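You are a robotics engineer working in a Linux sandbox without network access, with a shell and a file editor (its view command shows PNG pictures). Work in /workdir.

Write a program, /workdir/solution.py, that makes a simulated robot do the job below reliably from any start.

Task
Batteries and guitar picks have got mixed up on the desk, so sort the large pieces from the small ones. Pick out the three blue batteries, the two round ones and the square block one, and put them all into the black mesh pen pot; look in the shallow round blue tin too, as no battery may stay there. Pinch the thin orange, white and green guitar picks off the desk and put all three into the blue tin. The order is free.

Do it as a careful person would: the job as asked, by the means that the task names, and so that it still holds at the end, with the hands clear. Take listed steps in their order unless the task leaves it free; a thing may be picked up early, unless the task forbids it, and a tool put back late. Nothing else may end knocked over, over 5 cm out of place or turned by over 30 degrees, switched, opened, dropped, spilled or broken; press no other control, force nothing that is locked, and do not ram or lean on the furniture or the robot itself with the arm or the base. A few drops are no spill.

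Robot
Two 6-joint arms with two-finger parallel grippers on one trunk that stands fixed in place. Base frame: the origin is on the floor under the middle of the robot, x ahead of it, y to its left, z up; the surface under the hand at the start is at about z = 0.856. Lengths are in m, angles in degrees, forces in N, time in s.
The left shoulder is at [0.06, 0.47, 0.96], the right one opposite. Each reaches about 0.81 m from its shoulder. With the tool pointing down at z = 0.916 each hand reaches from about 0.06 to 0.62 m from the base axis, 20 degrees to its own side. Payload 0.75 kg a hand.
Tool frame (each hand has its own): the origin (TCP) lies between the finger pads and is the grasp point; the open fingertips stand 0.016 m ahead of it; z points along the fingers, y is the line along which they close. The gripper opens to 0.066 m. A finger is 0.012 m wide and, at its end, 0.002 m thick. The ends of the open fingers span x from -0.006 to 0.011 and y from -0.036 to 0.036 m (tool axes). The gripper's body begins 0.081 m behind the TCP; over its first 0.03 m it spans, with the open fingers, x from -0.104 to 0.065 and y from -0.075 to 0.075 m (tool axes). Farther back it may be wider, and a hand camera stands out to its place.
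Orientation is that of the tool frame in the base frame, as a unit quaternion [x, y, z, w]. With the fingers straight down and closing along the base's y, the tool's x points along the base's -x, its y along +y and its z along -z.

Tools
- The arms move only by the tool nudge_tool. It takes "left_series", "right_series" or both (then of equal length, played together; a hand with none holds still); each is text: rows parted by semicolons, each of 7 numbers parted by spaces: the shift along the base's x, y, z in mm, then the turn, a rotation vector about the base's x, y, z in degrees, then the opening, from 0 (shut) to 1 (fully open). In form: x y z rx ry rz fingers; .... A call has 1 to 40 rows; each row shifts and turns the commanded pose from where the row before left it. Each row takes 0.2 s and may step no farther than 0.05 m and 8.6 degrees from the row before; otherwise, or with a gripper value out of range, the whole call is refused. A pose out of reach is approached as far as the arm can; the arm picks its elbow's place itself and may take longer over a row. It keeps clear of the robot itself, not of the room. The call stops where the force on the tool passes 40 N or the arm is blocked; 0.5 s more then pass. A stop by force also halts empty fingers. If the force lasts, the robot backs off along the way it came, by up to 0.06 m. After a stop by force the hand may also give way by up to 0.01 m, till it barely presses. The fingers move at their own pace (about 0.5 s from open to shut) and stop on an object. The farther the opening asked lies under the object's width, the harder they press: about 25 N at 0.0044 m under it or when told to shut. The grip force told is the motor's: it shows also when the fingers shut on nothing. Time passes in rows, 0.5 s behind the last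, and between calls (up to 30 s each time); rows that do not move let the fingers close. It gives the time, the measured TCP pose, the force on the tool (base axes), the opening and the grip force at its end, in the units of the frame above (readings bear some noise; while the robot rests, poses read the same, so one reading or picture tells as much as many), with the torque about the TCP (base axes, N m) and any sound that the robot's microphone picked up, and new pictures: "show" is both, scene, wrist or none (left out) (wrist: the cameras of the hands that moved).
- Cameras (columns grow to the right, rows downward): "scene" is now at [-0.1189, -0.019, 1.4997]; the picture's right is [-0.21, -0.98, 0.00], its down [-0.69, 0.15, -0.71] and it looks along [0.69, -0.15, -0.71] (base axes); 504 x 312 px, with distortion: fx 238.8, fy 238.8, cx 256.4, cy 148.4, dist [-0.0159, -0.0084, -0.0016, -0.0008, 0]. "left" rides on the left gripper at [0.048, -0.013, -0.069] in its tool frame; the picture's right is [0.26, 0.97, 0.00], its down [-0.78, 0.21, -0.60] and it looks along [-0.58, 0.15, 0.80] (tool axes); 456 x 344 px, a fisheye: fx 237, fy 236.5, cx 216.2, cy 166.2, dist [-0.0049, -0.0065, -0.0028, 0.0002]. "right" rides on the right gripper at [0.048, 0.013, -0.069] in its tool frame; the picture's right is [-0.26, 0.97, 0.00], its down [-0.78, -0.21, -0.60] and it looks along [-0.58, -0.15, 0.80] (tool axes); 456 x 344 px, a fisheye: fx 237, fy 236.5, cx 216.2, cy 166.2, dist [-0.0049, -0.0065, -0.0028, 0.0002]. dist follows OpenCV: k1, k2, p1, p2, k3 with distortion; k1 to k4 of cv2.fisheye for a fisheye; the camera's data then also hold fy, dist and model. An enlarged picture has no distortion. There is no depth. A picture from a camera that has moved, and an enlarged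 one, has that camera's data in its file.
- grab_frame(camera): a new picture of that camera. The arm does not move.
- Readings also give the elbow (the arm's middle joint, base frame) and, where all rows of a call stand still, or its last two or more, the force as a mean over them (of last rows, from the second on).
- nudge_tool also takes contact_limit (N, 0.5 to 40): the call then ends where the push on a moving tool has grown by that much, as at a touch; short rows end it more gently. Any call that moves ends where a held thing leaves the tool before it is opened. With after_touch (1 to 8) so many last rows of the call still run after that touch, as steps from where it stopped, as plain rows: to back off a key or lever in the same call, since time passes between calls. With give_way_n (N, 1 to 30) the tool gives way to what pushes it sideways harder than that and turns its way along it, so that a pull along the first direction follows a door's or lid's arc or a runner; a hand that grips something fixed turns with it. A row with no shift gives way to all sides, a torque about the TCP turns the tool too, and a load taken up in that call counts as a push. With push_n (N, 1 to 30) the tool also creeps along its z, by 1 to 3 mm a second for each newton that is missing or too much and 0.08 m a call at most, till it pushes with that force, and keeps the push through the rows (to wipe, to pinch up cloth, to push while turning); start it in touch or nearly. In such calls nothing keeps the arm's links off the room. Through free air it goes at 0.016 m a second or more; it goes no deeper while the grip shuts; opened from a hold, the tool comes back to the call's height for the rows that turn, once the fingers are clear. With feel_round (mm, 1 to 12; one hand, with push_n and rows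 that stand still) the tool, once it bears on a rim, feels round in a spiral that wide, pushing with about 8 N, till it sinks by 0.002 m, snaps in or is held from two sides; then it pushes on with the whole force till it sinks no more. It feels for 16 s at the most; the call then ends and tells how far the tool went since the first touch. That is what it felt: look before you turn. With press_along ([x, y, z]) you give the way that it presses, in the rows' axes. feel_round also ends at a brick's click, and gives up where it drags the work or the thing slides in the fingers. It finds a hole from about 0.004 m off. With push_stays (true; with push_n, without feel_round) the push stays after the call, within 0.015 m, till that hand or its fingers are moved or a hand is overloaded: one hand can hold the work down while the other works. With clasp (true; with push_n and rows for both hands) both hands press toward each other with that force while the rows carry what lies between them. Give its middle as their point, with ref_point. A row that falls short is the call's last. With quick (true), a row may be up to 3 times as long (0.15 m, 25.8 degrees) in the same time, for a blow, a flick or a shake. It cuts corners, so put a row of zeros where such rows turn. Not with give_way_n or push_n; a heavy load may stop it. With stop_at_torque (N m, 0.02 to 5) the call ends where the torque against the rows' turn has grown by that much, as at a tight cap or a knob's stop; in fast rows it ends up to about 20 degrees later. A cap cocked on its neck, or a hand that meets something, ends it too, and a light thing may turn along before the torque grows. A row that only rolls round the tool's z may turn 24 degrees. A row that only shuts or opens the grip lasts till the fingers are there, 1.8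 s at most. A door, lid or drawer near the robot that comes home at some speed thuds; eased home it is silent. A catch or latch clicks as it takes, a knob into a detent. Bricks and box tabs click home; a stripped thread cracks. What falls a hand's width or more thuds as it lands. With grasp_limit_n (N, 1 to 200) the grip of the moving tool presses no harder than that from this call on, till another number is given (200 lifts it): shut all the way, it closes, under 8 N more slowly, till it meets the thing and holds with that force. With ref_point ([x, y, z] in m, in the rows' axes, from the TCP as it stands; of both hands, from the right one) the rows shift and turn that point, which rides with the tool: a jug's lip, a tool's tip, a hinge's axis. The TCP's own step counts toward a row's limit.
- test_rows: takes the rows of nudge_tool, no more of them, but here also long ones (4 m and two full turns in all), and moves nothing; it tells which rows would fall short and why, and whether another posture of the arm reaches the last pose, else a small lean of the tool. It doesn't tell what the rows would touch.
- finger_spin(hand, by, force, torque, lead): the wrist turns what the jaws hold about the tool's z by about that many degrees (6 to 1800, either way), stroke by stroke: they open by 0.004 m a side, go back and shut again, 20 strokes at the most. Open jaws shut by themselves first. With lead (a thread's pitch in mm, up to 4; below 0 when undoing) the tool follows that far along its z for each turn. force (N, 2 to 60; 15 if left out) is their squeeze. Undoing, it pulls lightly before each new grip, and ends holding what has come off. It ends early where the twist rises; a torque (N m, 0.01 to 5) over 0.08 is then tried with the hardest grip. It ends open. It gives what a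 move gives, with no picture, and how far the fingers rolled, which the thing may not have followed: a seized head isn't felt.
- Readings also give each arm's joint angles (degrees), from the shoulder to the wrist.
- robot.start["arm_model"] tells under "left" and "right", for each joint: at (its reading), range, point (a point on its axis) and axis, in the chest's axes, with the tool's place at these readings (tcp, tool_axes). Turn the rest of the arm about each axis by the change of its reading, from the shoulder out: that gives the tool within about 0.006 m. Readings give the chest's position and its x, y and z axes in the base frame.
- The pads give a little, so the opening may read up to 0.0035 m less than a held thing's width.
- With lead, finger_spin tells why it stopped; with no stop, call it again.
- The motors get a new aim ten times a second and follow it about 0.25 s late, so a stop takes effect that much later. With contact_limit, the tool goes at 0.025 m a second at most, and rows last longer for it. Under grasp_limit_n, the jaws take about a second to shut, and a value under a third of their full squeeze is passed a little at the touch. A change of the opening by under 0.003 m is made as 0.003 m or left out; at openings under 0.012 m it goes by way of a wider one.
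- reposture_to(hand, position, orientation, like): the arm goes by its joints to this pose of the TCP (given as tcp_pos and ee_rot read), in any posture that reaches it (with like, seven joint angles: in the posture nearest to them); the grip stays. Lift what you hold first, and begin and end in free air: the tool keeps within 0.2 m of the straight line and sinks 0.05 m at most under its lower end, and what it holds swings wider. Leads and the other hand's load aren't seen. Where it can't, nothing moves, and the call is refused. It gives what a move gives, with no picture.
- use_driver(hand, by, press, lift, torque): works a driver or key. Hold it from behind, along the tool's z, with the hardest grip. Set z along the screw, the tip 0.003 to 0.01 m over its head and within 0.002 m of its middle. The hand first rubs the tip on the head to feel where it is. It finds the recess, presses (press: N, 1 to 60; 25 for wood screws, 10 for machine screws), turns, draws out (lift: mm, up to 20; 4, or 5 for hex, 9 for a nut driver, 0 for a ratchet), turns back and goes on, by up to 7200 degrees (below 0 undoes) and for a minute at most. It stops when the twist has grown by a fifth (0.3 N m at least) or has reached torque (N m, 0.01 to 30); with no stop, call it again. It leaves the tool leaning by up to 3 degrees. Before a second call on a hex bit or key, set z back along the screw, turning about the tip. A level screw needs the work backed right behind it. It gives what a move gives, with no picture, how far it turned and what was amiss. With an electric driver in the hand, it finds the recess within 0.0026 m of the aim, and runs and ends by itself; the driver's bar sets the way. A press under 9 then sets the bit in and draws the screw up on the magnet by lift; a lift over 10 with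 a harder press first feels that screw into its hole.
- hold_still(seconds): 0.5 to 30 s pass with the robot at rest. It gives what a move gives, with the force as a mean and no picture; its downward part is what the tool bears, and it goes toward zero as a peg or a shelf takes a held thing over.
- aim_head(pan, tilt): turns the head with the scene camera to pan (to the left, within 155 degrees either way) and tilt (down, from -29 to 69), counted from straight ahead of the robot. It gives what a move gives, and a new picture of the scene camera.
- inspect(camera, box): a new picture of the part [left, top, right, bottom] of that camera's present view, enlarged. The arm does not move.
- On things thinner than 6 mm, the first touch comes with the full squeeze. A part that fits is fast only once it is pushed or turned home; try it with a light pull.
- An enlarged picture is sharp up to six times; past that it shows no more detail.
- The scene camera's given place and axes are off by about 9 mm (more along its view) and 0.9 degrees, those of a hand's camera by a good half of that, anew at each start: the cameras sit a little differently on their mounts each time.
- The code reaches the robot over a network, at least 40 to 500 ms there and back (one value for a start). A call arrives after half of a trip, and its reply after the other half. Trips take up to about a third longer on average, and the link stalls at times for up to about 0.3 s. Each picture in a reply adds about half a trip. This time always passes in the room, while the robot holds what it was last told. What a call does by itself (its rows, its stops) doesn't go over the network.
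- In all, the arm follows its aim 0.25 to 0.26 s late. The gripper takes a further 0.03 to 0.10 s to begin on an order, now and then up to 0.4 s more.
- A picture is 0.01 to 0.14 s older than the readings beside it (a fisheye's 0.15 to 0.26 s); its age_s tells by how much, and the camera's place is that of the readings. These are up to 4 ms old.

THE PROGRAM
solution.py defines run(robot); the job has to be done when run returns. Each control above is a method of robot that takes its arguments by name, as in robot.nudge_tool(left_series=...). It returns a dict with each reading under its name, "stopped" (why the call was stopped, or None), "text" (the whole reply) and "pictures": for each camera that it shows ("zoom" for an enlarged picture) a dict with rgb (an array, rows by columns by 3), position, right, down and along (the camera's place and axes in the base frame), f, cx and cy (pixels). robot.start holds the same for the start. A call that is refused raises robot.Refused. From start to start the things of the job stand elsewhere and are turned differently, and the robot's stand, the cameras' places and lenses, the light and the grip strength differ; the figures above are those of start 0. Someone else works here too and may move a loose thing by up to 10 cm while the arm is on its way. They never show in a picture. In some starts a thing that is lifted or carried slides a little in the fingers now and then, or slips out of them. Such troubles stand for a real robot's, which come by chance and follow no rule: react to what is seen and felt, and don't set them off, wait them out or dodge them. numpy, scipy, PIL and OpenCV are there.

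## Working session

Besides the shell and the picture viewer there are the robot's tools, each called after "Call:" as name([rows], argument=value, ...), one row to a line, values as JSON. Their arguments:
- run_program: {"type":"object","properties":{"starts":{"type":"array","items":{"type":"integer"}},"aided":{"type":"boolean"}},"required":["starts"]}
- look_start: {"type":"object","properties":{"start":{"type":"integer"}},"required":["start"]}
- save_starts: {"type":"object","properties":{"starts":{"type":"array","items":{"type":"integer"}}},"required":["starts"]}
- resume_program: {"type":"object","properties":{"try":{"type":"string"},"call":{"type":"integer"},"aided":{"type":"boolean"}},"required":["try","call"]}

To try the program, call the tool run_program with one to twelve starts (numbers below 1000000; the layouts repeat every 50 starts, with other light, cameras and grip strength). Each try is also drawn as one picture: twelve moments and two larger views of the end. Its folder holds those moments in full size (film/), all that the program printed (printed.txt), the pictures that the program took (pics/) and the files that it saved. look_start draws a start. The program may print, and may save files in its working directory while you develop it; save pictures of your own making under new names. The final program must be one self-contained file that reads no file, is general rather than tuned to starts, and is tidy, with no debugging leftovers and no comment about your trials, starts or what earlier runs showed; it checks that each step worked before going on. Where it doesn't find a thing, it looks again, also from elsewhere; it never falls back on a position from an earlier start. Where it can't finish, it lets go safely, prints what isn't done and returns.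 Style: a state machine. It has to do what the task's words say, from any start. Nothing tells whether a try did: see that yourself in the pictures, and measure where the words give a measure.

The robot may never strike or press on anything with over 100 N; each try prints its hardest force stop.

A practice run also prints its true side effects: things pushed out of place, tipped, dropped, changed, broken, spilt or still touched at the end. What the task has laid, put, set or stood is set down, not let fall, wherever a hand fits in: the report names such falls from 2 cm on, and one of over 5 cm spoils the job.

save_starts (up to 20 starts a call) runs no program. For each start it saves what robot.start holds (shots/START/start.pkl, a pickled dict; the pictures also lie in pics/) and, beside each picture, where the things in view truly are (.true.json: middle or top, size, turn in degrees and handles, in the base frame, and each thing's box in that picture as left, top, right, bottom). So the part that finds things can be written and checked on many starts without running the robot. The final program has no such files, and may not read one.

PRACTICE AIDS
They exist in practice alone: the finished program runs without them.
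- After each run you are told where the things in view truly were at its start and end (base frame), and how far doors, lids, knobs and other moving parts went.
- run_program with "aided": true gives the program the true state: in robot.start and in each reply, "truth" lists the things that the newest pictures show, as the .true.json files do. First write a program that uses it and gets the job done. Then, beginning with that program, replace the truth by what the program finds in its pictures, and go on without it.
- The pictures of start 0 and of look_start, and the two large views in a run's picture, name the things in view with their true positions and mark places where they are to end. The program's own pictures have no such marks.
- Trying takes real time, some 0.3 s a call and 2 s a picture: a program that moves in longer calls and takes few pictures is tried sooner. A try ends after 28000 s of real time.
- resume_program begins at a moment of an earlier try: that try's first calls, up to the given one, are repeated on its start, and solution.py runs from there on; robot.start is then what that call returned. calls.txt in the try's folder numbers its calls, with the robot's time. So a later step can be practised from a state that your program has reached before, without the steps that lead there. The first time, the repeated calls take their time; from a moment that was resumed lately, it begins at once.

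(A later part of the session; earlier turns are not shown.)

```bash
cd /workdir && sed -n 930,1240p solution.py
```

```text
def clearance(points, thing, hollow=False, any_height=False):
    """The distance of the nearest point from a thing, or from its wall alone; below 0 inside."""
    local = (points - thing.place) @ rotation(UP * thing.yaw)
    side = np.hypot(*np.maximum(np.abs(local[:, :2]) - thing.shape.half, 0).T) - thing.shape.radius
    if hollow:
        side = np.maximum(-side - WALL[thing.kind], side - 0.012)
    if any_height:
        return side.min()
    above = local[:, 2] - thing.shape.height
    return (np.hypot(np.maximum(side, 0), np.maximum(above, 0)) + np.minimum(np.maximum(side, above), 0)).min()


def hand_points(opening, load=None):
    return np.concatenate([both_fingers(opening), HOUSING] + ([] if load is None else [load]))


@dataclass(frozen=True, eq=False)
class Plan:
    """A pose in which to work on a thing, and the straight way into it from above."""

    arm: Arm
    about: Thing             # the thing to take or slide, or what to leave it in
    pose: Pose
    way: np.ndarray          # the step back along the way for each metre of height
    hover: float             # the height at which the way begins
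    opening: float
    cost: float
    grip: tuple = None       # for taking: one of the shape's grips ...
    load: np.ndarray = None  # ... and the thing's corners in the hand's frame
    goal: Thing = None       # for sliding: the thing as it is to lie
    aside: float = 0.0       # the spin that gives the hand's camera a good view

    def at(self, height):
        return Pose(self.pose.tip + self.way * height, self.pose.axes)

    def looking_from(self, height):
        return Pose(self.at(height).tip, self.pose.axes @ rotation(-UP * self.aside))

    def aimed_at(self, thing):
        """The same plan for the thing as it has now been seen."""
        turn = rotation(UP * (thing.yaw - self.about.yaw))
        pose = Pose(thing.place + turn @ (self.pose.tip - self.about.place), turn @ self.pose.axes)
        return replace(self, about=thing, pose=pose, way=turn @ self.way)

    def overhead(self, height):
        """A pose from which to look first: back along the fingers, nothing of hand or load under that height."""
        arm, pose = self.arm, self.looking_from(self.hover)
        rise = max(DESK + height - pose.placed(hand_points(self.opening, arm.load))[:, 2].min(), 0)
        return within_reach(arm, Pose(pose.tip + rise * pose.axes[:, 2] / pose.axes[2, 2], pose.axes))


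def within_reach(arm, pose):
    """The pose, drawn in toward the shoulder as far as needed."""
    x, y, z = arm.wrist(pose)
    excess = max(1 - math.sqrt(max(0.57 ** 2 - z ** 2, 0.01)) / math.hypot(x, y), 0)
    return Pose(pose.tip - excess * np.array([x, y, 0]), pose.axes)


def posture_cost(plan, limit):
    """Grows as the arm nears full stretch or the wrist its limits."""
    arm, poses = plan.arm, (plan.pose, plan.at(plan.hover))
    stretch = max(map(arm.stretch, poses))
    if stretch > limit:
        return math.inf
    swivel, bend, roll = np.abs(arm.joints(plan.pose)[3:]) / DEG
    if swivel > 80 or not 15 < bend < 120 or roll > 150:
        return math.inf
    return (max(stretch - 0.545, 0) / 0.025) ** 2 + (max(roll - 45, 0) / 60) ** 2


def crowding_cost(plan, load, things, cup, wanted, shares=(0, 0.25, 0.5, 1)):
    """Grows as hand or load come nearer than wanted to the desk, the things or the wall of the cup."""
    points = hand_points(plan.opening, load)
    room = min(plan.pose.placed(HOUSING)[:, 2].min() - DESK - 0.015, RACKS - plan.pose.placed(points)[:, 0].max())
    for share in shares:
        placed = plan.at(share * plan.hover).placed(points)
        room = min([room] + [clearance(placed, thing, thing is cup) for thing in things])
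    if cup is not None and cup is plan.about:
        room = min(room, clearance(plan.pose.placed(load), cup, hollow=True, any_height=True))
    return math.inf if room < -0.003 else (2.5 * max(1 - room / wanted, 0)) ** 2


def cheapest(plans, limit, crowding):
    """The plan with the lowest cost once its posture and crowding are added, or None."""
    best = None
    for plan in sorted(plans, key=lambda plan: plan.cost):
        bound = math.inf if best is None else best.cost
        if plan.cost >= bound:
            break
        cost = plan.cost + posture_cost(plan, limit)
        if cost < bound:
            cost += crowding(plan)
        if cost < bound:
            best = replace(plan, cost=cost)
    return best


def plan_grasp(arm, battery, others, tin, failed, limit):
    """The best way for this arm to take a battery; `failed` counts the grips that have missed."""
    rolls = (0, -8, 8, -16, 16, -24, 24) if battery.kind is CELL else (0, -8, 8)
    easy_lean = 5 if battery.kind is CELL else 20
    plans = []
    for grip, flip, lean, roll in product(battery.shape.grips, (-90, 90), range(-20, 50, 5), rolls):
        direction, width, cost = grip
        heading = battery.yaw + direction + flip * DEG
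        if math.cos(heading - arm.heading_to(battery.place)) < -0.45:
            continue
        axes = tool_axes(heading, lean * DEG, roll * DEG)
        ends = np.array(list(product((-0.005, 0.005), (-width / 2, width / 2), (0,)))) @ axes.T
        pose = Pose(battery.place + UP * max(battery.shape.grip_height, 0.0005 - ends[:, 2].min()), axes)
        cost += ((lean - easy_lean) / 25) ** 2 + (roll / 10) ** 2 + 1.5 * failed[battery.kind, grip]
        for (way, way_cost), (gap, gap_cost) in product(((UP, 0), (axes[:, 2] / axes[2, 2], 0.1)),
                                                        ((0.007, 0), (0.004, 1.5))):
            plans.append(Plan(arm, battery, pose, way, HOVER, width + 2 * gap, cost + way_cost + gap_cost,
                              grip, pose.own(battery.body())))
    cup = tin if battery.inside(tin) else None
    return cheapest(plans, limit, lambda plan: crowding_cost(plan, None, others, cup, 0.015))


def slides_clear(start, end, others):
    """Whether a pick can slide straight between two places and keep its distance from the other things."""
    way = np.linspace(start, end, 25)
    return all(clearance(way, other, any_height=True) > min(0.03, clearance(way[:1], other, any_height=True) - 0.001)
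               for other in others)


def is_berth(along, edge, others):
    """Whether there is room for a pinch at this place along the front edge."""
    spot = edge.placed(np.array([[BERTH_INSET, along, 0]]))
    return BERTHS[0] - 0.025 < along < BERTHS[-1] + 0.025 and all(
        clearance(spot, other, any_height=True) > 0.035 for other in others)


def turn_outward(pick, edge):
    """The turn after which a pick points out over the edge."""
    return wrapped(rotation_vector(edge.axes)[2] + math.pi - pick.yaw)


def overhang(pick, edge):
    return -edge.own(pick.body())[:, 0].min()


def slide_goals(pick, others, edge, any_corner):
    """Places to slide a pick to next, each with the turn to give it on the way and a cost.

    The pick goes to a berth just short of the edge, round other things if need be, and from there
    straight out. It turns only while it slides, so a large turn calls for a berth farther off.
    """
    inset, along, _ = edge.own(pick.place)
    turn = 0 if any_corner else turn_outward(pick, edge)
    if inset < BERTH_INSET + 0.015 and abs(turn) < 30 * DEG and is_berth(along, edge, others):
        last = max(overhang(pick, edge) + inset - 0.0125, LEAST_INSET)
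        return [(edge.placed(np.array([last, along, 0])), turn * min(max(inset - last, 0) / 0.025, 1), 0)]
    berths = [edge.placed(np.array([BERTH_INSET, y, 0])) for y in BERTHS if is_berth(y, edge, others)]
    ways = [(berth, 0) for berth in berths if slides_clear(pick.place, berth, others)]
    for stop in pick.place + prism(np.concatenate([ring(radius, 16) for radius in (0.03, 0.06, 0.1)]), 0):
        x, y, _ = edge.own(stop)
        if 0.04 < x < max(inset, 0.24) and min(along, BERTHS[0]) <= y < 0.3 and slides_clear(pick.place, stop, others):
            onward = (distance(stop, berth) for berth in sorted(berths, key=lambda berth: distance(stop, berth))
                      if slides_clear(stop, berth, others))
            ways.append((stop, 0.15 + next(onward, 0.3 + 2 * x)))
    goals = []
    for place, onward in ways:
        length = distance(pick.place, place)
        if length > 0.015:
            stroke = min(length, LONGEST_STROKE)
            most = min(stroke * TURN_RATE, 80 * DEG)
            cost = (length + onward) / 0.1 + max(abs(turn) - length * TURN_RATE - 10 * DEG, 0) / (30 * DEG)
            goals.append((pick.place + (place - pick.place) * stroke / length, np.clip(turn, -most, most), cost))
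    return goals


def plan_slide(arm, pick, goals, others, limit):
    """The best way for this arm to slide a pick toward one of the goals, under the lower corners of its fingertips."""
    plans = []
    for offset, lean in product(range(-100, 101, 20), range(10, 61, 10)):
        axes = tool_axes(arm.heading_to(pick.place) + offset * DEG, lean * DEG)
        pose = Pose(pick.placed(np.array([-0.002, 0, pick.shape.height])) - 0.0055 * axes[:, 0], axes)
        start = Plan(arm, pick, pose, UP, 0.035, 0.03, ((lean - 20) / 20) ** 2)
        if posture_cost(start, limit) == math.inf:
            continue
        crowding = crowding_cost(start, None, others, None, 0.02)
        for (place, turn, cost), share in product(goals, (1, 0.5, 0)):
            cost += start.cost + crowding + (1 - share) * abs(turn) / (25 * DEG)
            plans.append(replace(start, cost=cost, goal=replace(pick, place=place, yaw=pick.yaw + share * turn)))

    def cost_on_the_way(plan):
        stages = [plan.aimed_at(replace(pick, place=pick.place + share * (plan.goal.place - pick.place),
                                        yaw=pick.yaw + share * (plan.goal.yaw - pick.yaw)))
                  for share in (0.25, 0.5, 0.75, 1)]
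        return posture_cost(stages[-1], limit) + max(crowding_cost(stage, None, others, None, 0.02, (0,))
                                                     for stage in stages)

    return cheapest(plans, limit, cost_on_the_way)


def plan_pinch(arm, pick, edge):
    """The way for this arm to pinch what a pick has over the edge, or None if that is not on its side.

    The robot's trunk keeps the hand from lying level, so the lower finger tips the pick up as it shuts.
    """
    body = edge.own(pick.body())
    along = np.average(body[:, 1], weights=np.maximum(-body[:, 0], 0))
    if along * arm.sign < -0.03:
        return None
    flat = Pose(edge.placed(np.array([-PINCH_GAP, along, 0])), edge.axes @ tool_axes(0, 90 * DEG, 0, arm.spin))
    axes = edge.axes @ tool_axes(0, 90 * DEG - PINCH_PITCH, 0, arm.spin)
    rise = body[:, 0].max() * math.sin(PINCH_PITCH)
    pose = Pose(flat.tip + edge.axes @ (rise * math.tan(PINCH_PITCH), 0, rise), axes)
    return Plan(arm, pick, pose, axes[:, 2] / axes[2, 2], 0.018, 0.044, -along * arm.sign / 0.02,
                load=flat.own(pick.body()))


def plan_release(arm, load, width, cup, others, spots, limit):
    """The best way to lower a load into the pot or the tin, there away from the spots already taken."""
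    opening = width + (0.007 if cup.kind is POT else 0.02)
    points = np.concatenate([both_fingers(opening), load])
    rim = DESK + cup.shape.height
    spin = 0 if cup.kind is POT else arm.spin
    plans = []
    for lean, swing in product(range(0, 66, 5), (0, -20, 20, -45, 45)):
        heading = arm.heading_to(cup.place) + swing * DEG
        axes = tool_axes(heading, lean * DEG, 0, spin)
        lowest = (points @ axes.T)[:, 2].min()
        cost = ((lean - (0 if cup.kind is POT else 35)) / 35) ** 2 + (swing / 40) ** 2
        if cup.kind is POT:
            places = product((-0.008, -0.002, 0.004, 0.01), (0,), rim + np.array([-24, -18, -12, -6, 0, 8]) / 1000)
        else:
            places = product((-0.016, -0.008, 0, 0.008), (-0.01, 0, 0.01), (TIN_FLOOR + 0.003 - lowest,))
        for ahead, aside, z in places:
            tip = np.append(cup.place[:2], z) + rotation(UP * heading) @ (ahead, aside, 0)
            if cup.kind is POT:
                extra = (z - rim + 0.024) / 0.012
            else:
                extra = sum(max(1 - distance(tip[:2], spot) / 0.025, 0) for spot in spots)
            plans.append(Plan(arm, cup, Pose(tip, axes), UP, rim + 0.014 - lowest - z, opening, cost + extra,
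                              aside=arm.spin - spin))
    return cheapest(plans, limit, lambda plan: crowding_cost(plan, load, others + [cup], cup, 0.011))


def plan_set_down(grasp, width, toward, others, limit):
    """A way to put a held thing on the bare front of the desk, as near a point as can be."""
    arm, thing = grasp.arm, grasp.about
    if thing.kind in PICKS:
        axes = tool_axes(0, 35 * DEG, 0, arm.spin)
        grasp = replace(grasp, pose=Pose(thing.place - UP * (arm.load @ axes.T)[:, 2].min(), axes), way=UP)
    plans = []
    for x, y, turn in product((0.38, 0.42, 0.46), np.linspace(-0.24, 0.24, 17), range(-180, 180, 20)):
        there = replace(thing, place=np.array([x, y, DESK + 0.002]), yaw=thing.yaw + turn * DEG)
        room = min((there.apart(other) - other.shape.radius for other in others), default=1)
        if room > 0.045:
            cost = distance(there.place, toward) / 0.01 + max(0.09 - room, 0) / 0.01
            plans.append(replace(grasp.aimed_at(there), opening=width + 0.012, cost=cost))
    return cheapest(plans, limit, lambda plan: crowding_cost(plan, arm.load, others, None, 0.02))


def plan_route(arm, goal, things, height, shun=None):
    """Joint angles to pass on the way to a pose, clear of the things and at least so high.

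    A load is kept over the desk and from passing over the thing to shun.
    """
    points = hand_points(max(arm.opening, arm.grip * FULL_OPENING), arm.load)
    start, end = arm.joints(arm.pose()), arm.joints(goal)

    def margins(joints):
        """What is left to spare from the things, from the height, and for the load from above."""
        pose = arm.pose_at(joints)
        placed = pose.placed(points)
        room = min([RACKS - placed[:, 0].max()] + [clearance(placed, thing) for thing in things])
        over = [0] if arm.load is None else list(arm.desk.edge.own(pose.tip)[:2] + (-0.03, 0.27))
        if shun is not None:
            over.append(clearance(pose.tip[None], shun, any_height=True) - 0.04)
        return pose.tip, np.array([room - 0.035, placed[:, 2].min() - DESK - height, min(over)])

    ends = [margins(start), margins(end)]
    known = {}

    def shortfall(a, b):
        """How far the margins drop below zero on a leg; near the route's ends they may be as low as there."""
        key = a.tobytes() + b.tobytes()
        if key not in known:
            known[key] = 0
            for share in np.linspace(0, 1, 2 + int(np.abs(b - a)[:3].max() / (1.5 * DEG))):
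                tip, spare = margins(a + share * (b - a))
                allowed = np.min([there + np.array([0.2, 0.6, 0]) * distance(tip, place) for place, there in ends], 0)
                known[key] = max(known[key], ((np.minimum(allowed, 0) - 0.003 - spare) * (3, 1, 0.5)).max())
        return known[key]

    def ways_out(joints):
        return [joints] + [arm.lifted(joints, rise * DEG, fold * DEG)
                           for rise, fold in product((0, 3, 6, 10, 15), (0, 20, 45)) if rise or fold]

    def length(route):
        tips = [arm.pose_at(joints).tip for joints in route]
        return sum(distance(a, b) + 0.02 * (distance(a, b) > 0) for a, b in zip(tips, tips[1:]))

    best, least = None, math.inf
    for route in sorted(([start, a, b, end] for a, b in product(ways_out(start), ways_out(end))), key=length):
        worst = max(shortfall(*route[:2]), shortfall(*route[2:]))
        if worst < least:
            worst = max(worst, shortfall(*route[1:3]))
        if worst < least:
            best, least = route, worst
        if least <= 0:
            break
    return [b for a, b in zip(best, best[1:]) if b is not a]


# ---------------------------------------------------------------------------------------------
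# The job
```

```bash
cd /workdir && sed -n 1240,1700p solution.py
```

```text
PLANNED_STRETCH = 0.578     # of the arm, when planning from afar ...
FULL_STRETCH = 0.588        # ... and once the hand has been located on the spot
MOST_TRIES = {CELL: 14, BLOCK: 7} | dict.fromkeys(PICKS, 24)    # a slide counts as a try
MOST_TROUBLES = 16
LOOKOUTS = ((0.44, 0.06), (0.56, 0.14), (0.40, 0.28), (0.55, 0.28))     # for the left hand; mirrored for the right


class State(Enum):
    PREPARE = auto()        # map the desk and calibrate the hands
    SURVEY = auto()         # find the things with the head camera
    CHOOSE = auto()         # decide what to do next
    SEARCH = auto()         # look for missing things with a hand's camera
    APPROACH = auto()       # go over the chosen thing and see that all is still in place
    GRASP = auto()          # go down about a battery, shut the fingers and lift
    SLIDE = auto()          # slide a pick one stroke on its way to the front edge
    PINCH = auto()          # take a pick by what it has over the edge, and lift
    CARRY = auto()          # go over the pot or the tin and see that it is still in place
    RELEASE = auto()        # lower the thing into it and let go
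    SET_DOWN = auto()       # put a thing that cannot be delivered on the desk, for the other hand
    RECOVER = auto()        # get clear after trouble
    FINISH = auto()         # park and report
    DONE = auto()


class Job:
    def __init__(self, robot):
        self.robot = robot
        self.desk = DeskMap(robot)
        self.arms = [Arm(robot, side, self.desk) for side in ("left", "right")]
        self.pot = self.tin = None
        self.loose = []                 # things still to be moved
        self.spots = []                 # where picks lie in the tin
        self.delivered, self.tries, self.failed, self.alarms = Counter(), Counter(), Counter(), Counter()
        self.troubles = 0
        self.prepared = False
        self.surveyed = False           # nothing has been moved since the last survey
        self.lookouts, self.sought = [], None
        self.plan = self.release_plan = None

    def run(self):
        state = State.PREPARE
        while state is not State.DONE:
            try:
                state = getattr(self, state.name.lower())()
            except (Trouble, self.robot.Refused, ValueError, cv2.error) as trouble:
                print("Trouble: %s." % trouble)
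                self.troubles += 1
                state = State.RECOVER if self.troubles < 2 * MOST_TROUBLES else self.give_up()

    # What is known

    def things(self, without=None):
        return [thing for thing in (self.pot, self.tin, *self.loose) if thing not in (None, without)]

    def cup_for(self, kind):
        return self.pot if kind in BATTERIES else self.tin

    def done(self, kind):
        """How many of a kind are in their cup; one that is seen to lie outside it does not count."""
        return max(min(self.delivered[kind], kind.count - sum(thing.kind is kind for thing in self.loose)), 0)

    def missing(self):
        known = Counter(thing.kind for thing in self.things()) + self.delivered
        return [kind for kind in (POT, TIN, *BATTERIES, *PICKS) if known[kind] < kind.count]

    def recognise(self, view, kinds):
        """Add the things of these kinds that a view shows; one more than is missing has to fit very well."""
        if TIN in kinds:
            self.tin = best_of(Finder(view, TIN).search())
        if POT in kinds:
            self.pot = best_of(Finder(view, POT, None, self.tin).search())
        known = list(self.loose)
        for thing in find_loose_things(view, kinds, self.pot, self.tin):
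            kind = thing.kind
            if kind in PICKS and thing.inside(self.tin):
                self.delivered[kind] = 1
            elif self.pot and (kind in self.missing() or thing.score > kind.least + 0.15):
                if all(other.apart(thing) > 0.03 for other in known):
                    self.loose.append(thing)

    def close_finder(self, view, kind):
        return Finder(view, kind, self.pot, self.tin, shaded=True)

    def seen_again(self, thing, view, least_in_sight=0.4):
        """The thing as a hand's view shows it; as it was if the view cannot tell; None if it is gone.

        What has been taken for gone since the last delivery has to fit worse each time for that.
        """
        kind, finder = thing.kind, self.close_finder(view, thing.kind)
        if finder.in_sight(thing) < least_in_sight:
            return thing
        fit = finder.refit(thing)
        if fit.score < kind.again - 0.1 * self.alarms[kind]:
            self.alarms[kind] += 1
            return None
        if fit.score < kind.again:
            return thing
        return steadied(thing, fit) if kind is CELL else fit

    def all_in_place(self, view, about):
        """Whether the tall things near a thing are still where they were, as far as they show against the desk."""
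        def shows(thing):
            return distance(view.on_level(view.project(thing.place + UP * thing.shape.height)), thing.place) < 0.2

        return all(self.seen_again(other, view, 0.7) for other in self.things(about)
                   if other.apart(about) < 0.22 and other.kind not in PICKS and shows(other))

    def block_as_it_lies(self, block, view):
        """One view can't tell a standing block from a lying one; a hand's and the head's together can."""
        near, far = self.close_finder(view, BLOCK), Finder(self.desk.view, BLOCK, self.pot, self.tin)
        return max(near.fits_at(block.place[:2]) + [block], key=lambda fit: near.rated(fit).score
                   + far.rated(fit).score + 0.05 * (fit.shape is BLOCK.shapes[0]))

    def pick_as_it_lies(self, pick, view):
        """A pick near where it is expected; its corners are much alike, so every turn is tried."""
        finder, xy = self.close_finder(view, pick.kind), pick.place[:2]
        places = [xy] + [seed for seed in finder.seeds() if 0.004 < distance(seed, xy) < 0.05][:2]
        expected, fit = finder.refit(pick), best_of(fit for place in places for fit in finder.fits_at(place))
        return fit if fit.score > expected.score + 0.02 else expected

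    def update(self, old, new):
        self.pot, self.tin = (new if cup is old else cup for cup in (self.pot, self.tin))
        self.loose = [new if thing is old else thing for thing in self.loose]

    # Plans

    def makes_do(self, pick):
        """After many tries, any corner of a pick and less of it over the edge will do."""
        return self.tries[pick.kind] > MOST_TRIES[pick.kind] / 2

    def stands_out(self, thing):
        """Whether a thing is a pick that is ready to be pinched."""
        edge = self.desk.edge
        return (thing.kind in PICKS and overhang(thing, edge) > (0.0055 if self.makes_do(thing) else 0.0072)
                and is_berth(edge.own(thing.place)[1], edge, self.things(thing)))

    def best_plan(self, thing, arms, limit):
        """The next step for a thing, by the hand that has it easiest; one that must hand it over comes last."""
        cup, others, plans = self.cup_for(thing.kind), self.things(thing), []
        for arm in arms:
            if thing.kind in BATTERIES:
                plan = plan_grasp(arm, thing, others, self.tin, self.failed, limit)
            elif self.stands_out(thing):
                plan = plan_pinch(arm, thing, self.desk.edge)
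            else:
                plan = plan_slide(arm, thing, slide_goals(thing, others, self.desk.edge, self.makes_do(thing)),
                                  others, limit)
            if plan is not None and plan.load is not None and len(arms) > 1:
                release = plan_release(arm, plan.load, plan.grip[1] if plan.grip else 0, cup,
                                       [other for other in others if other is not cup], self.spots, limit)
                plan = replace(plan, cost=plan.cost + (30 if release is None else release.cost))
            plans.append(plan)
        return min(filter(None, plans), key=lambda plan: plan.cost, default=None)

    def best_release(self, limit):
        arm, cup = self.plan.arm, self.cup_for(self.plan.about.kind)
        return cup and plan_release(arm, arm.load, arm.opening + 0.001, cup, self.things(cup), self.spots, limit)

    # Moves

    def travel(self, arm, goal, look=False):
        """Go through free air; an empty hand flies over everything, a load is kept low."""
        height = OVER_ALL if arm.load is None else CARRY_HEIGHT
        shun = self.pot if arm.load is not None and self.plan.about.kind in PICKS else None
        return arm.swing(plan_route(arm, goal, self.things(), height, shun), look)

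    def park(self, arms):
        for arm in arms:
            goal = Pose(np.array([0.35, 0.47 * arm.sign, 1.1]), DOWN)
            if distance(arm.pose().tip, goal.tip) > 0.06:
                self.travel(arm, goal)

    def make_room_for(self, arm):
        self.park(other for other in self.arms if other is not arm)

    def go_and_look(self, arm, x, y):
        """Look at the desk from over a spot, given for the left hand."""
        self.make_room_for(arm)
        tip = np.array([x, y * arm.sign, DESK + OVER_ALL])
        lean = np.interp(distance(tip[:2], arm.shoulder[:2]), (0.48, 0.62), (0, 25 * DEG))
        arm.set_opening(FULL_OPENING)
        return self.travel(arm, within_reach(arm, Pose(tip, tool_axes(0.6 * arm.heading_to(tip), lean))), look=True)

    def find_cups_again(self, arm):
        """Take the load out of the head camera's way, and find pot and tin anew."""
        tip = np.array([0.36, 0.27 * arm.sign, max(arm.pose().tip[2], DESK + 0.09)])
        self.travel(arm, Pose(tip, tool_axes(arm.heading_to(tip), 20 * DEG)))
        self.desk.photograph()
        self.recognise(self.desk.view, (POT, TIN))

    def home_in(self, plan, heights):
        """Go down a plan's way, aiming anew at each height. Returns the plan, or None if its thing has moved."""
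        for height in heights:
            thing = self.seen_again(plan.about, plan.arm.glide(plan.looking_from(height), look=True))
            if thing is None or thing.apart(plan.about) > 0.009:
                plan.arm.glide(plan.looking_from(plan.hover))
                return None
            self.update(plan.about, thing)
            plan = plan.aimed_at(thing)
        return plan

    def take_up(self, plan):
        self.plan, plan.arm.load = plan, plan.load
        self.delivered[plan.about.kind] = self.done(plan.about.kind)
        self.loose.remove(plan.about)

    def let_go(self, plan):
        """Lower the load along the rest of a plan's way, open the fingers and draw them out."""
        arm = plan.arm
        arm.glide(plan.at(plan.hover), plan.at(0.4 * plan.hover))
        if arm.settle(plan.pose, 0.003) > 0.008:
            arm.glide(plan.at(plan.hover))
            raise Trouble("the load does not go down into its place")
        arm.load = None
        arm.work_fingers(plan.opening)
        arm.glide(plan.at(plan.hover))

    # States

    def prepare(self):
        self.park(self.arms)
        self.desk.photograph()
        self.desk.learn()
        sightings = []
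        for arm in self.arms:
            for x, y in ((0.38, 0.19), (0.35, 0.27), (0.42, 0.22), (0.33, 0.14), (0.46, 0.27)):
                self.go_and_look(arm, x, y)
                if arm.calibrate():
                    view = arm.look()
                    if arm.pairs is not None:
                        sightings.append((view, *arm.pairs))
                        break
            else:
                print("The %s hand's camera could not be calibrated." % arm.side)
        if sightings:
            self.desk.level(sightings)
        self.prepared = True
        return State.SURVEY

    def survey(self):
        self.park(self.arms)
        self.desk.photograph()
        self.desk.learn()
        self.loose = []
        self.recognise(self.desk.view, (POT, TIN, *BATTERIES, *PICKS))
        self.surveyed = True
        self.lookouts = list(product(self.arms, LOOKOUTS)) if self.missing() != self.sought else []
        return State.CHOOSE

    def choose(self):
        """The batteries come first, the one in the tin before all; then the picks, from the front."""
        to_seek = self.missing() if self.lookouts else []
        if any(kind not in PICKS for kind in to_seek):
            return State.SEARCH
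        for thing in sorted(self.loose, key=lambda thing: (thing.kind in PICKS, not thing.inside(self.tin),
                                                           thing.kind is BLOCK, thing.place[0])):
            if self.cup_for(thing.kind) is None or self.tries[thing.kind] >= MOST_TRIES[thing.kind]:
                continue
            self.plan = self.best_plan(thing, self.arms, PLANNED_STRETCH)
            if self.plan is None:
                continue
            self.make_room_for(self.plan.arm)
            if self.stands_out(thing):
                return State.PINCH
            on_the_spot = thing.kind in PICKS and distance(self.plan.arm.pose().tip, thing.place) < 0.06
            return State.SLIDE if on_the_spot else State.APPROACH
        if to_seek:
            return State.SEARCH
        return State.FINISH if self.surveyed else State.SURVEY

    def search(self):
        arm, (x, y) = self.lookouts.pop(0)
        view = self.go_and_look(arm, x, y)
        if arm.pairs is not None:
            self.recognise(view, self.missing())
        if not self.lookouts:
            self.sought = self.missing()
        return State.CHOOSE

    def approach(self):
        arm, thing = self.plan.arm, self.plan.about
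        self.tries[thing.kind] += 1
        arm.set_opening(self.plan.opening)
        view = self.travel(arm, self.plan.overhead(OVER_ALL), look=True)
        seen = self.seen_again(self.block_as_it_lies(thing, view) if thing.kind is BLOCK else thing, view)
        if seen is None or not self.all_in_place(view, thing):
            return State.SURVEY
        self.update(thing, seen)
        self.plan = None if self.stands_out(seen) else self.best_plan(seen, [arm], FULL_STRETCH)
        if self.plan is None:
            return State.CHOOSE
        return State.SLIDE if thing.kind in PICKS else State.GRASP

    def grasp(self):
        arm = self.plan.arm
        self.surveyed = False
        arm.set_opening(self.plan.opening)
        self.travel(arm, self.plan.at(HOVER + 0.02))
        plan = self.home_in(self.plan, (HOVER, 0.02, 0.008))
        if plan is None:
            return State.SURVEY
        if arm.settle(plan.pose, 0.002) < 0.005:
            arm.work_fingers(0)
            if abs(arm.opening + 0.001 - plan.grip[1]) < 0.004:
                self.take_up(plan)
                arm.glide(plan.at(HOVER))
                return State.CARRY
            arm.work_fingers(plan.opening)
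        print("The %s was not caught." % plan.about.kind.name)
        self.failed[plan.about.kind, plan.grip] += 1
        arm.glide(plan.at(HOVER))
        return State.SURVEY

    def slide(self):
        arm, kind = self.plan.arm, self.plan.about.kind
        self.surveyed = False
        self.tries[kind] += 1
        arm.set_opening(self.plan.opening)
        self.travel(arm, self.plan.at(self.plan.hover), look=True)
        plan = self.home_in(self.plan, (0.012,))
        if plan is None:
            return State.SURVEY
        end, stroke = plan.aimed_at(plan.goal), plan.goal.apart(plan.about)
        press = np.interp(stroke, (0.03, 0.08), (0.004, 0.0065)) + 0.0015 * min(self.failed[kind], 2)
        arm.set_opening(0.007)
        arm.glide(plan.at(0.005))
        arm.glide(plan.at(-press), end.at(-press), end.at(0.012), pace=0.005)
        arm.set_opening(0.04)
        view = arm.glide(end.at(plan.hover), look=True)
        pick = self.pick_as_it_lies(plan.goal, view)
        found = pick.score > kind.again + 0.1
        if not found or pick.apart(plan.about) < 0.3 * stroke:
            self.failed[kind] += 1
        if not found or not self.all_in_place(view, plan.about):
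            return State.SURVEY
        self.update(plan.about, pick)
        return State.CHOOSE

    def pinch(self):
        plan = self.plan
        arm, pick = plan.arm, plan.about
        self.surveyed = False
        self.tries[pick.kind] += 1
        above = Pose(plan.at(0.01).tip + UP * 0.06, plan.pose.axes)
        arm.set_opening(plan.opening)
        self.travel(arm, above, look=True)
        seen = self.seen_again(pick, arm.glide(plan.at(plan.hover), look=True))
        if seen is not None and seen.apart(pick) < 0.005:
            # From so near, the hand's shadow may hide the pick's outline.
            seen = self.seen_again(seen, arm.glide(plan.at(0.0075), look=True)) or seen
        if seen is None or seen.apart(pick) >= 0.005:
            arm.glide(plan.at(plan.hover), above)
            return State.SURVEY
        arm.settle(plan.pose, 0.001)
        arm.work_fingers(0)
        self.take_up(plan)
        view = arm.glide(*(Pose(plan.pose.tip + self.desk.edge.axes @ step, plan.pose.axes)
                           for step in ((0.01, 0, 0.015), (0.025, 0, 0.03))), look=True)
        if self.pick_as_it_lies(pick, view).score < pick.kind.least:
            return State.CARRY
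        print("The %s was not caught." % pick.kind.name)
        arm.load = None
        return State.SURVEY

    def carry(self):
        arm, kind = self.plan.arm, self.plan.about.kind
        for _ in range(3):
            plan = self.best_release(PLANNED_STRETCH) or self.best_release(FULL_STRETCH)
            if plan is None:
                break
            view = self.travel(arm, plan.overhead(OVER_ALL if kind in BATTERIES else CARRY_HEIGHT), look=True)
            cup = self.seen_again(plan.about, view, 0.25)
            if cup is None:
                self.find_cups_again(arm)
                continue
            self.update(plan.about, cup)
            self.release_plan = self.best_release(FULL_STRETCH)
            if self.release_plan is None:
                break
            return State.RELEASE
        return State.SET_DOWN

    def release(self):
        plan, kind = self.release_plan, self.plan.about.kind
        arm = plan.arm
        self.travel(arm, plan.looking_from(plan.hover + 0.01))
        plan = self.home_in(plan, (plan.hover,))
        if plan is None:
            self.find_cups_again(arm)
            raise Trouble("the %s has moved" % self.release_plan.about.kind.name)
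        self.let_go(plan)
        self.alarms.clear()
        view = self.travel(arm, plan.overhead(OVER_ALL if kind in BATTERIES else 0.07), look=True)
        if kind in BATTERIES:
            self.delivered[kind] += 1
            return State.CHOOSE if self.seen_again(self.pot, view) else State.SURVEY
        pick = best_of(fit for fit in Finder(view, kind, None, self.tin).search() if fit.inside(self.tin))
        if pick is None:
            return State.SURVEY
        self.delivered[kind] = 1
        self.spots.append(pick.place[:2])
        return State.CHOOSE

    def set_down(self):
        arm = self.plan.arm
        toward = np.array([0.38, -0.1 * arm.sign, DESK])
        plan = plan_set_down(self.plan, arm.opening, toward, self.things(), PLANNED_STRETCH)
        if plan is None:
            raise Trouble("there is no place to set the %s down" % self.plan.about.kind.name)
        self.travel(arm, plan.at(plan.hover + 0.02), look=True)
        arm.glide(plan.at(plan.hover), look=True)
        self.let_go(plan)
        return State.SURVEY

    def recover(self):
        self.surveyed = False
        for arm in self.arms:
            if arm.pose().tip[2] < DESK + OVER_ALL:
                arm.swing([arm.lifted(arm.joints(arm.pose()), (4 if arm.load is None else 2) * DEG)])
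        if any(arm.load is not None for arm in self.arms):
            return State.CARRY if self.troubles < MOST_TROUBLES else State.SET_DOWN
        if self.troubles >= MOST_TROUBLES:
            return State.FINISH
        return State.SURVEY if self.prepared else State.PREPARE

    def finish(self):
        self.park(self.arms)
        self.report()
        return State.DONE

    def give_up(self):
        """When the arms can no longer be moved as wanted: let go and report."""
        for arm in self.arms:
            if arm.load is not None:
                arm.load = None
                try:
                    arm.work_fingers(arm.opening + 0.012)
                except (Trouble, self.robot.Refused):
                    print("The %s hand could not let go." % arm.side)
        self.report()
        return State.DONE

    def report(self):
        undone = [kind for kind in (*BATTERIES, *PICKS) if self.done(kind) < kind.count]
        for kind in undone:
            print("Not done: %d %s not seen to go into the %s." % (
                kind.count - self.done(kind), kind.name, (POT if kind in BATTERIES else TIN).name))
        if not undone:
            print("The batteries are in the pen pot and the picks are in the tin.")


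def run(robot):
    Job(robot).run()
```

Call:
run_program(starts=[30,31,32,33,34], aided=false)

```text
start 30: the program ran to its end; ended at 584 s after 191 calls; force stops 0; side effects: none; picture: runs/031_start30/film.png
truly, at the start (base frame, m): aa battery middle [0.43, 0.05, 0.867], turned -90.0 degrees; pen pot middle [0.545, 0.05, 0.905], turned -90.0 degrees; aa battery middle [0.36, -0.144, 0.863], turned -119.0 degrees; block battery middle [0.485, 0.236, 0.88], turned -12.0 degrees; guitar pick middle [0.462, 0.273, 0.857], turned -159.0 degrees; pick tin middle [0.43, 0.05, 0.867], turned -90.0 degrees; guitar pick middle [0.402, -0.157, 0.857], turned 12.0 degrees; guitar pick middle [0.646, -0.115, 0.857], turned -78.0 degrees; desk up button middle [0.296, -0.068, 0.819], slid to -0.0 (shut 0.0, open 0.002); left click button middle [0.621, 0.147, 0.876], slid to -0.0 (shut 0.0, open 0.001)
truly, at the end (base frame, m): aa battery middle [0.533, 0.039, 0.867], turned -46.0 degrees; pen pot middle [0.548, 0.053, 0.905], turned -89.0 degrees; aa battery middle [0.555, 0.06, 0.879], turned -136.0 degrees; block battery middle [0.529, 0.036, 0.898], turned -53.0 degrees; guitar pick middle [0.422, 0.041, 0.861], turned -158.0 degrees; pick tin middle [0.433, 0.05, 0.867], turned -90.0 degrees; guitar pick middle [0.435, 0.057, 0.861], turned -13.0 degrees; guitar pick middle [0.446, 0.051, 0.862], turned -15.0 degrees; right Shift key middle [0.609, 0.484, 0.873], slid to -0.0 (shut 0.0, open 0.003); number pad 0 key middle [0.593, 0.371, 0.873], slid to -0.0 (shut 0.0, open 0.003); Space key middle [0.587, 0.61, 0.873], slid to -0.0 (shut 0.0, open 0.003); Enter key middle [0.628, 0.479, 0.873], slid to -0.0 (shut 0.0, open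 0.003); computer keyboard middle [0.633, 0.528, 0.863], turned -88.0 degrees; Back key middle [0.666, 0.478, 0.873], slid to -0.0 (shut 0.0, open 0.003); number pad 9 key middle [0.65, 0.344, 0.873], slid to -0.0 (shut 0.0, open 0.003); Num key middle [0.668, 0.382, 0.873], slid to -0.0 (shut 0.0, open 0.003)
truly, parts that move: desk up button slides from 0 (shut) to 2 (open) mm: -0 at the start, -0 to -0 on the way, -0 at the end; left click button slides from 0 (shut) to 1 (open) mm: -0 at the start, -0 to -0 on the way, -0 at the end; right Ctrl key slides from 0 (shut) to 3 (open) mm: -0 at the start, -0 to -0 on the way, -0 at the end; right Shift key slides from 0 (shut) to 3 (open) mm: -0 at the start, -0 to -0 on the way, -0 at the end; number pad 0 key slides from 0 (shut) to 3 (open) mm: -0 at the start, -0 to -0 on the way, -0 at the end; Space key slides from 0 (shut) to 3 (open) mm: -0 at the start, -0 to -0 on the way, -0 at the end; Enter key slides from 0 (shut) to 3 (open) mm: -0 at the start, -0 to -0 on the way, -0 at the end; backslash key slides from 0 (shut) to 3 (open) mm: -0 at the start, -0 to -0 on the way, -0 at the end
The batteries are in the pen pot and the picks are in the tin.

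start 31: the program ran to its end; ended at 534 s after 182 calls; force stops 0; side effects: none; picture: runs/031_start31/film.png
truly, at the start (base frame, m): aa battery middle [0.43, -0.05, 0.867], turned -90.0 degrees; pen pot middle [0.545, -0.05, 0.905], turned -90.0 degrees; aa battery middle [0.439, -0.364, 0.863], turned -93.0 degrees; block battery middle [0.383, 0.117, 0.88], turned -87.0 degrees; guitar pick middle [0.451, 0.066, 0.857], turned -71.0 degrees; pick tin middle [0.43, -0.05, 0.867], turned -90.0 degrees; guitar pick middle [0.455, -0.149, 0.857], turned 103.0 degrees; guitar pick middle [0.649, -0.214, 0.857], turned -40.0 degrees; Space key middle [0.587, 0.51, 0.873], slid to -0.0 (shut 0.0, open 0.003); right Alt key middle [0.589, 0.44, 0.873], slid to -0.0 (shut 0.0, open 0.003); Sys key middle [0.589, 0.416, 0.873], slid to -0.0 (shut 0.0, open 0.003); Menu key middle [0.59, 0.393, 0.873], slid to -0.0 (shut 0.0, open 0.003); M key middle [0.607, 0.475, 0.873], slid to -0.0 (shut 0.0, open 0.003); N key middle [0.606, 0.494, 0.873], slid to -0.0 (shut 0.0, open 0.003); comma key middle [0.607, 0.457, 0.873], slid to -0.0 (shut 0.0, open 0.003); B key middle [0.606, 0.513, 0.873], slid to -0.0 (shut 0.0, open 0.003)
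truly, at the end (base frame, m): aa battery middle [0.527, -0.053, 0.867], turned -77.0 degrees; pen pot middle [0.546, -0.049, 0.905], turned -90.0 degrees; aa battery middle [0.546, -0.069, 0.876], turned 1.0 degrees; block battery middle [0.548, -0.039, 0.885], turned -174.0 degrees; guitar pick middle [0.429, -0.044, 0.861], turned -153.0 degrees; pick tin middle [0.432, -0.05, 0.867], turned -90.0 degrees; guitar pick middle [0.42, -0.054, 0.862], turned -163.0 degrees; guitar pick middle [0.444, -0.051, 0.862], turned -17.0 degrees; Space key middle [0.587, 0.51, 0.873], slid to -0.0 (shut 0.0, open 0.003); right Alt key middle [0.589, 0.44, 0.873], slid to -0.0 (shut 0.0, open 0.003); Sys key middle [0.589, 0.416, 0.873], slid to -0.0 (shut 0.0, open 0.003); Menu key middle [0.59, 0.393, 0.873], slid to -0.0 (shut 0.0, open 0.003); Alt key middle [0.585, 0.581, 0.873], slid to -0.0 (shut 0.0, open 0.003); right Ctrl key middle [0.591, 0.369, 0.873], slid to -0.0 (shut 0.0, open 0.003); talk button middle [0.417, 0.741, 0.894], slid to -0.0 (shut 0.0, open 0.002); Fn key middle [0.584, 0.604, 0.873], slid to -0.0 (shut 0.0, open 0.003)
truly, parts that move: Space key slides from 0 (shut) to 3 (open) mm: -0 at the start, -0 to -0 on the way, -0 at the end; right Alt key slides from 0 (shut) to 3 (open) mm: -0 at the start, -0 to -0 on the way, -0 at the end; Sys key slides from 0 (shut) to 3 (open) mm: -0 at the start, -0 to -0 on the way, -0 at the end; Menu key slides from 0 (shut) to 3 (open) mm: -0 at the start, -0 to -0 on the way, -0 at the end; M key slides from 0 (shut) to 3 (open) mm: -0 at the start, -0 to -0 on the way, -0 at the end; N key slides from 0 (shut) to 3 (open) mm: -0 at the start, -0 to -0 on the way, -0 at the end; comma key slides from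 0 (shut) to 3 (open) mm: -0 at the start, -0 to -0 on the way, -0 at the end; B key slides from 0 (shut) to 3 (open) mm: -0 at the start, -0 to -0 on the way, -0 at the end
The batteries are in the pen pot and the picks are in the tin.

start 32: the program ran to its end; ended at 594 s after 202 calls; force stops 0; side effects: none; picture: runs/031_start32/film.png
truly, at the start (base frame, m): aa battery middle [0.43, 0.05, 0.867], turned -90.0 degrees; pen pot middle [0.545, 0.05, 0.905], turned -90.0 degrees; aa battery middle [0.528, -0.267, 0.863], turned 106.0 degrees; block battery middle [0.537, 0.126, 0.88], turned 5.0 degrees; guitar pick middle [0.464, 0.248, 0.857], turned 0.0 degrees; pick tin middle [0.43, 0.05, 0.867], turned -90.0 degrees; guitar pick middle [0.345, -0.137, 0.857], turned 18.0 degrees; guitar pick middle [0.543, -0.048, 0.857], turned -19.0 degrees; left click button middle [0.621, 0.147, 0.876], slid to -0.0 (shut 0.0, open 0.001); right click button middle [0.626, 0.111, 0.876], slid to -0.0 (shut 0.0, open 0.001)
truly, at the end (base frame, m): aa battery middle [0.562, 0.055, 0.867], turned -74.0 degrees; pen pot middle [0.543, 0.049, 0.905], turned -90.0 degrees; aa battery middle [0.546, 0.069, 0.877], turned -10.0 degrees; block battery middle [0.539, 0.039, 0.875], turned -10.0 degrees; guitar pick middle [0.421, 0.043, 0.861], turned -152.0 degrees; pick tin middle [0.433, 0.05, 0.867], turned -90.0 degrees; guitar pick middle [0.433, 0.054, 0.861], turned -14.0 degrees; guitar pick middle [0.444, 0.05, 0.862], turned -35.0 degrees; number pad 0 key middle [0.593, 0.371, 0.873], slid to -0.0 (shut 0.0, open 0.003); right Shift key middle [0.609, 0.484, 0.873], slid to -0.0 (shut 0.0, open 0.003); Enter key middle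 [0.628, 0.479, 0.873], slid to -0.0 (shut 0.0, open 0.003); Space key middle [0.587, 0.61, 0.873], slid to -0.0 (shut 0.0, open 0.003); computer keyboard middle [0.633, 0.528, 0.863], turned -88.0 degrees; Shift key middle [0.603, 0.719, 0.873], slid to -0.0 (shut 0.0, open 0.003); upper equaliser high knob middle [0.795, 0.493, 1.094], turned to 0.0 degrees (shut -135.0, open 135.0); upper equaliser output knob middle [0.795, 0.419, 1.094], turned to 0.0 degrees (shut -135.0, open 135.0)
truly, parts that move: left click button slides from 0 (shut) to 1 (open) mm: -0 at the start, -0 to -0 on the way, -0 at the end; right click button slides from 0 (shut) to 1 (open) mm: -0 at the start, -0 to -0 on the way, -0 at the end; right Shift key slides from 0 (shut) to 3 (open) mm: -0 at the start, -0 to -0 on the way, -0 at the end; number pad 0 key slides from 0 (shut) to 3 (open) mm: -0 at the start, -0 to -0 on the way, -0 at the end; Space key slides from 0 (shut) to 3 (open) mm: -0 at the start, -0 to -0 on the way, -0 at the end; Enter key slides from 0 (shut) to 3 (open) mm: -0 at the start, -0 to -0 on the way, -0 at the end; number pad comma key slides from 0 (shut) to 3 (open) mm: -0 at the start, -0 to -0 on the way, -0 at the end; number pad minus key slides from 0 (shut) to 3 (open) mm: -0 at the start, -0 to -0 on the way, -0 at the end
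The batteries are in the pen pot and the picks are in the tin.

start 33: the program ran to its end; ended at 499 s after 177 calls; force stops 0; side effects: none; picture: runs/031_start33/film.png
truly, at the start (base frame, m): aa battery middle [0.43, 0.0, 0.867], turned -90.0 degrees; pen pot middle [0.545, 0.0, 0.905], turned -90.0 degrees; aa battery middle [0.597, -0.247, 0.863], turned -115.0 degrees; block battery middle [0.453, 0.151, 0.88], turned -28.0 degrees; guitar pick middle [0.431, 0.242, 0.857], turned -170.0 degrees; pick tin middle [0.43, 0.0, 0.867], turned -90.0 degrees; guitar pick middle [0.323, -0.064, 0.857], turned -16.0 degrees; guitar pick middle [0.553, -0.252, 0.857], turned 39.0 degrees; patch cable plug middle [0.613, -0.07, 0.862], turned 180.0 degrees; left click button middle [0.621, 0.097, 0.876], slid to -0.0 (shut 0.0, open 0.001); patch cable plug middle [0.613, -0.025, 0.862], turned -180.0 degrees; right click button middle [0.626, 0.061, 0.876], slid to -0.0 (shut 0.0, open 0.001)
truly, at the end (base frame, m): aa battery middle [0.529, -0.01, 0.867], turned -60.0 degrees; pen pot middle [0.545, -0.001, 0.905], turned -90.0 degrees; aa battery middle [0.555, -0.007, 0.867], turned 93.0 degrees; block battery middle [0.545, -0.014, 0.883], turned -66.0 degrees; guitar pick middle [0.419, -0.006, 0.861], turned -166.0 degrees; pick tin middle [0.43, 0.0, 0.867], turned -90.0 degrees; guitar pick middle [0.432, 0.004, 0.861], turned -6.0 degrees; guitar pick middle [0.441, 0.006, 0.862], turned -15.0 degrees; Sys key middle [0.589, 0.466, 0.873], slid to -0.0 (shut 0.0, open 0.003); right Alt key middle [0.589, 0.49, 0.873], slid to -0.0 (shut 0.0, open 0.003); Menu key middle [0.59, 0.443, 0.873], slid to -0.0 (shut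 0.0, open 0.003); right Ctrl key middle [0.591, 0.419, 0.873], slid to -0.0 (shut 0.0, open 0.003); Space key middle [0.587, 0.56, 0.873], slid to -0.0 (shut 0.0, open 0.003); slash key middle [0.608, 0.469, 0.873], slid to -0.0 (shut 0.0, open 0.003); Down key middle [0.592, 0.374, 0.873], slid to -0.0 (shut 0.0, open 0.003); right Shift key middle [0.609, 0.434, 0.873], slid to -0.0 (shut 0.0, open 0.003)
truly, parts that move: left click button slides from 0 (shut) to 1 (open) mm: -0 at the start, -0 to -0 on the way, -0 at the end; right click button slides from 0 (shut) to 1 (open) mm: -0 at the start, -0 to -0 on the way, -0 at the end; Sys key slides from 0 (shut) to 3 (open) mm: -0 at the start, -0 to -0 on the way, -0 at the end; right Alt key slides from 0 (shut) to 3 (open) mm: -0 at the start, -0 to -0 on the way, -0 at the end; Menu key slides from 0 (shut) to 3 (open) mm: -0 at the start, -0 to -0 on the way, -0 at the end; right Ctrl key slides from 0 (shut) to 3 (open) mm: -0 at the start, -0 to -0 on the way, -0 at the end; Space key slides from 0 (shut) to 3 (open) mm: -0 at the start, -0 to -0 on the way, -0 at the end; Left key slides from 0 (shut) to 3 (open) mm: -0 at the start, -0 to -0 on the way, -0 at the end
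The batteries are in the pen pot and the picks are in the tin.

start 34: the program ran to its end; ended at 554 s after 194 calls; force stops 0; side effects: none; picture: runs/031_start34/film.png
truly, at the start (base frame, m): aa battery middle [0.43, 0.05, 0.867], turned -90.0 degrees; pen pot middle [0.545, 0.05, 0.905], turned -90.0 degrees; aa battery middle [0.474, -0.223, 0.863], turned -129.0 degrees; block battery middle [0.459, 0.29, 0.88], turned 174.0 degrees; guitar pick middle [0.379, 0.172, 0.857], turned -148.0 degrees; pick tin middle [0.43, 0.05, 0.867], turned -90.0 degrees; guitar pick middle [0.499, -0.059, 0.857], turned 104.0 degrees; guitar pick middle [0.568, -0.156, 0.857], turned -26.0 degrees; left click button middle [0.621, 0.147, 0.876], slid to -0.0 (shut 0.0, open 0.001)
truly, at the end (base frame, m): aa battery middle [0.559, 0.061, 0.867], turned -46.0 degrees; pen pot middle [0.545, 0.047, 0.905], turned -90.0 degrees; aa battery middle [0.53, 0.036, 0.867], turned 128.0 degrees; block battery middle [0.54, 0.039, 0.88], turned 133.0 degrees; guitar pick middle [0.429, 0.047, 0.861], turned -166.0 degrees; pick tin middle [0.43, 0.05, 0.867], turned -90.0 degrees; guitar pick middle [0.443, 0.05, 0.862], turned -32.0 degrees; guitar pick middle [0.42, 0.057, 0.862], turned -15.0 degrees; right Shift key middle [0.609, 0.484, 0.873], slid to -0.0 (shut 0.0, open 0.003); Space key middle [0.587, 0.61, 0.873], slid to -0.0 (shut 0.0, open 0.003); Enter key middle [0.628, 0.479, 0.873], slid to -0.0 (shut 0.0, open 0.003); computer keyboard middle [0.633, 0.528, 0.863], turned -88.0 degrees; Shift key middle [0.603, 0.719, 0.873], slid to -0.0 (shut 0.0, open 0.003); upper equaliser cut knob middle [0.795, 0.455, 1.095], turned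 to -68.0 degrees (shut -135.0, open 135.0); upper equaliser mid knob middle [0.795, 0.533, 1.094], turned to 0.0 degrees (shut -135.0, open 135.0)
truly, parts that move: left click button slides from 0 (shut) to 1 (open) mm: -0 at the start, -0 to -0 on the way, -0 at the end; right click button slides from 0 (shut) to 1 (open) mm: -0 at the start, -0 to -0 on the way, -0 at the end; right Shift key slides from 0 (shut) to 3 (open) mm: -0 at the start, -0 to -0 on the way, -0 at the end; number pad 0 key slides from 0 (shut) to 3 (open) mm: -0 at the start, -0 to -0 on the way, -0 at the end; Space key slides from 0 (shut) to 3 (open) mm: -0 at the start, -0 to -0 on the way, -0 at the end; Enter key slides from 0 (shut) to 3 (open) mm: -0 at the start, -0 to -0 on the way, -0 at the end; backslash key slides from 0 (shut) to 3 (open) mm: -0 at the start, -0 to -0 on the way, -0 at the end; Back key slides from 0 (shut) to 3 (open) mm: -0 at the start, -0 to -0 on the way, -0 at the end
The batteries are in the pen pot and the picks are in the tin.
```

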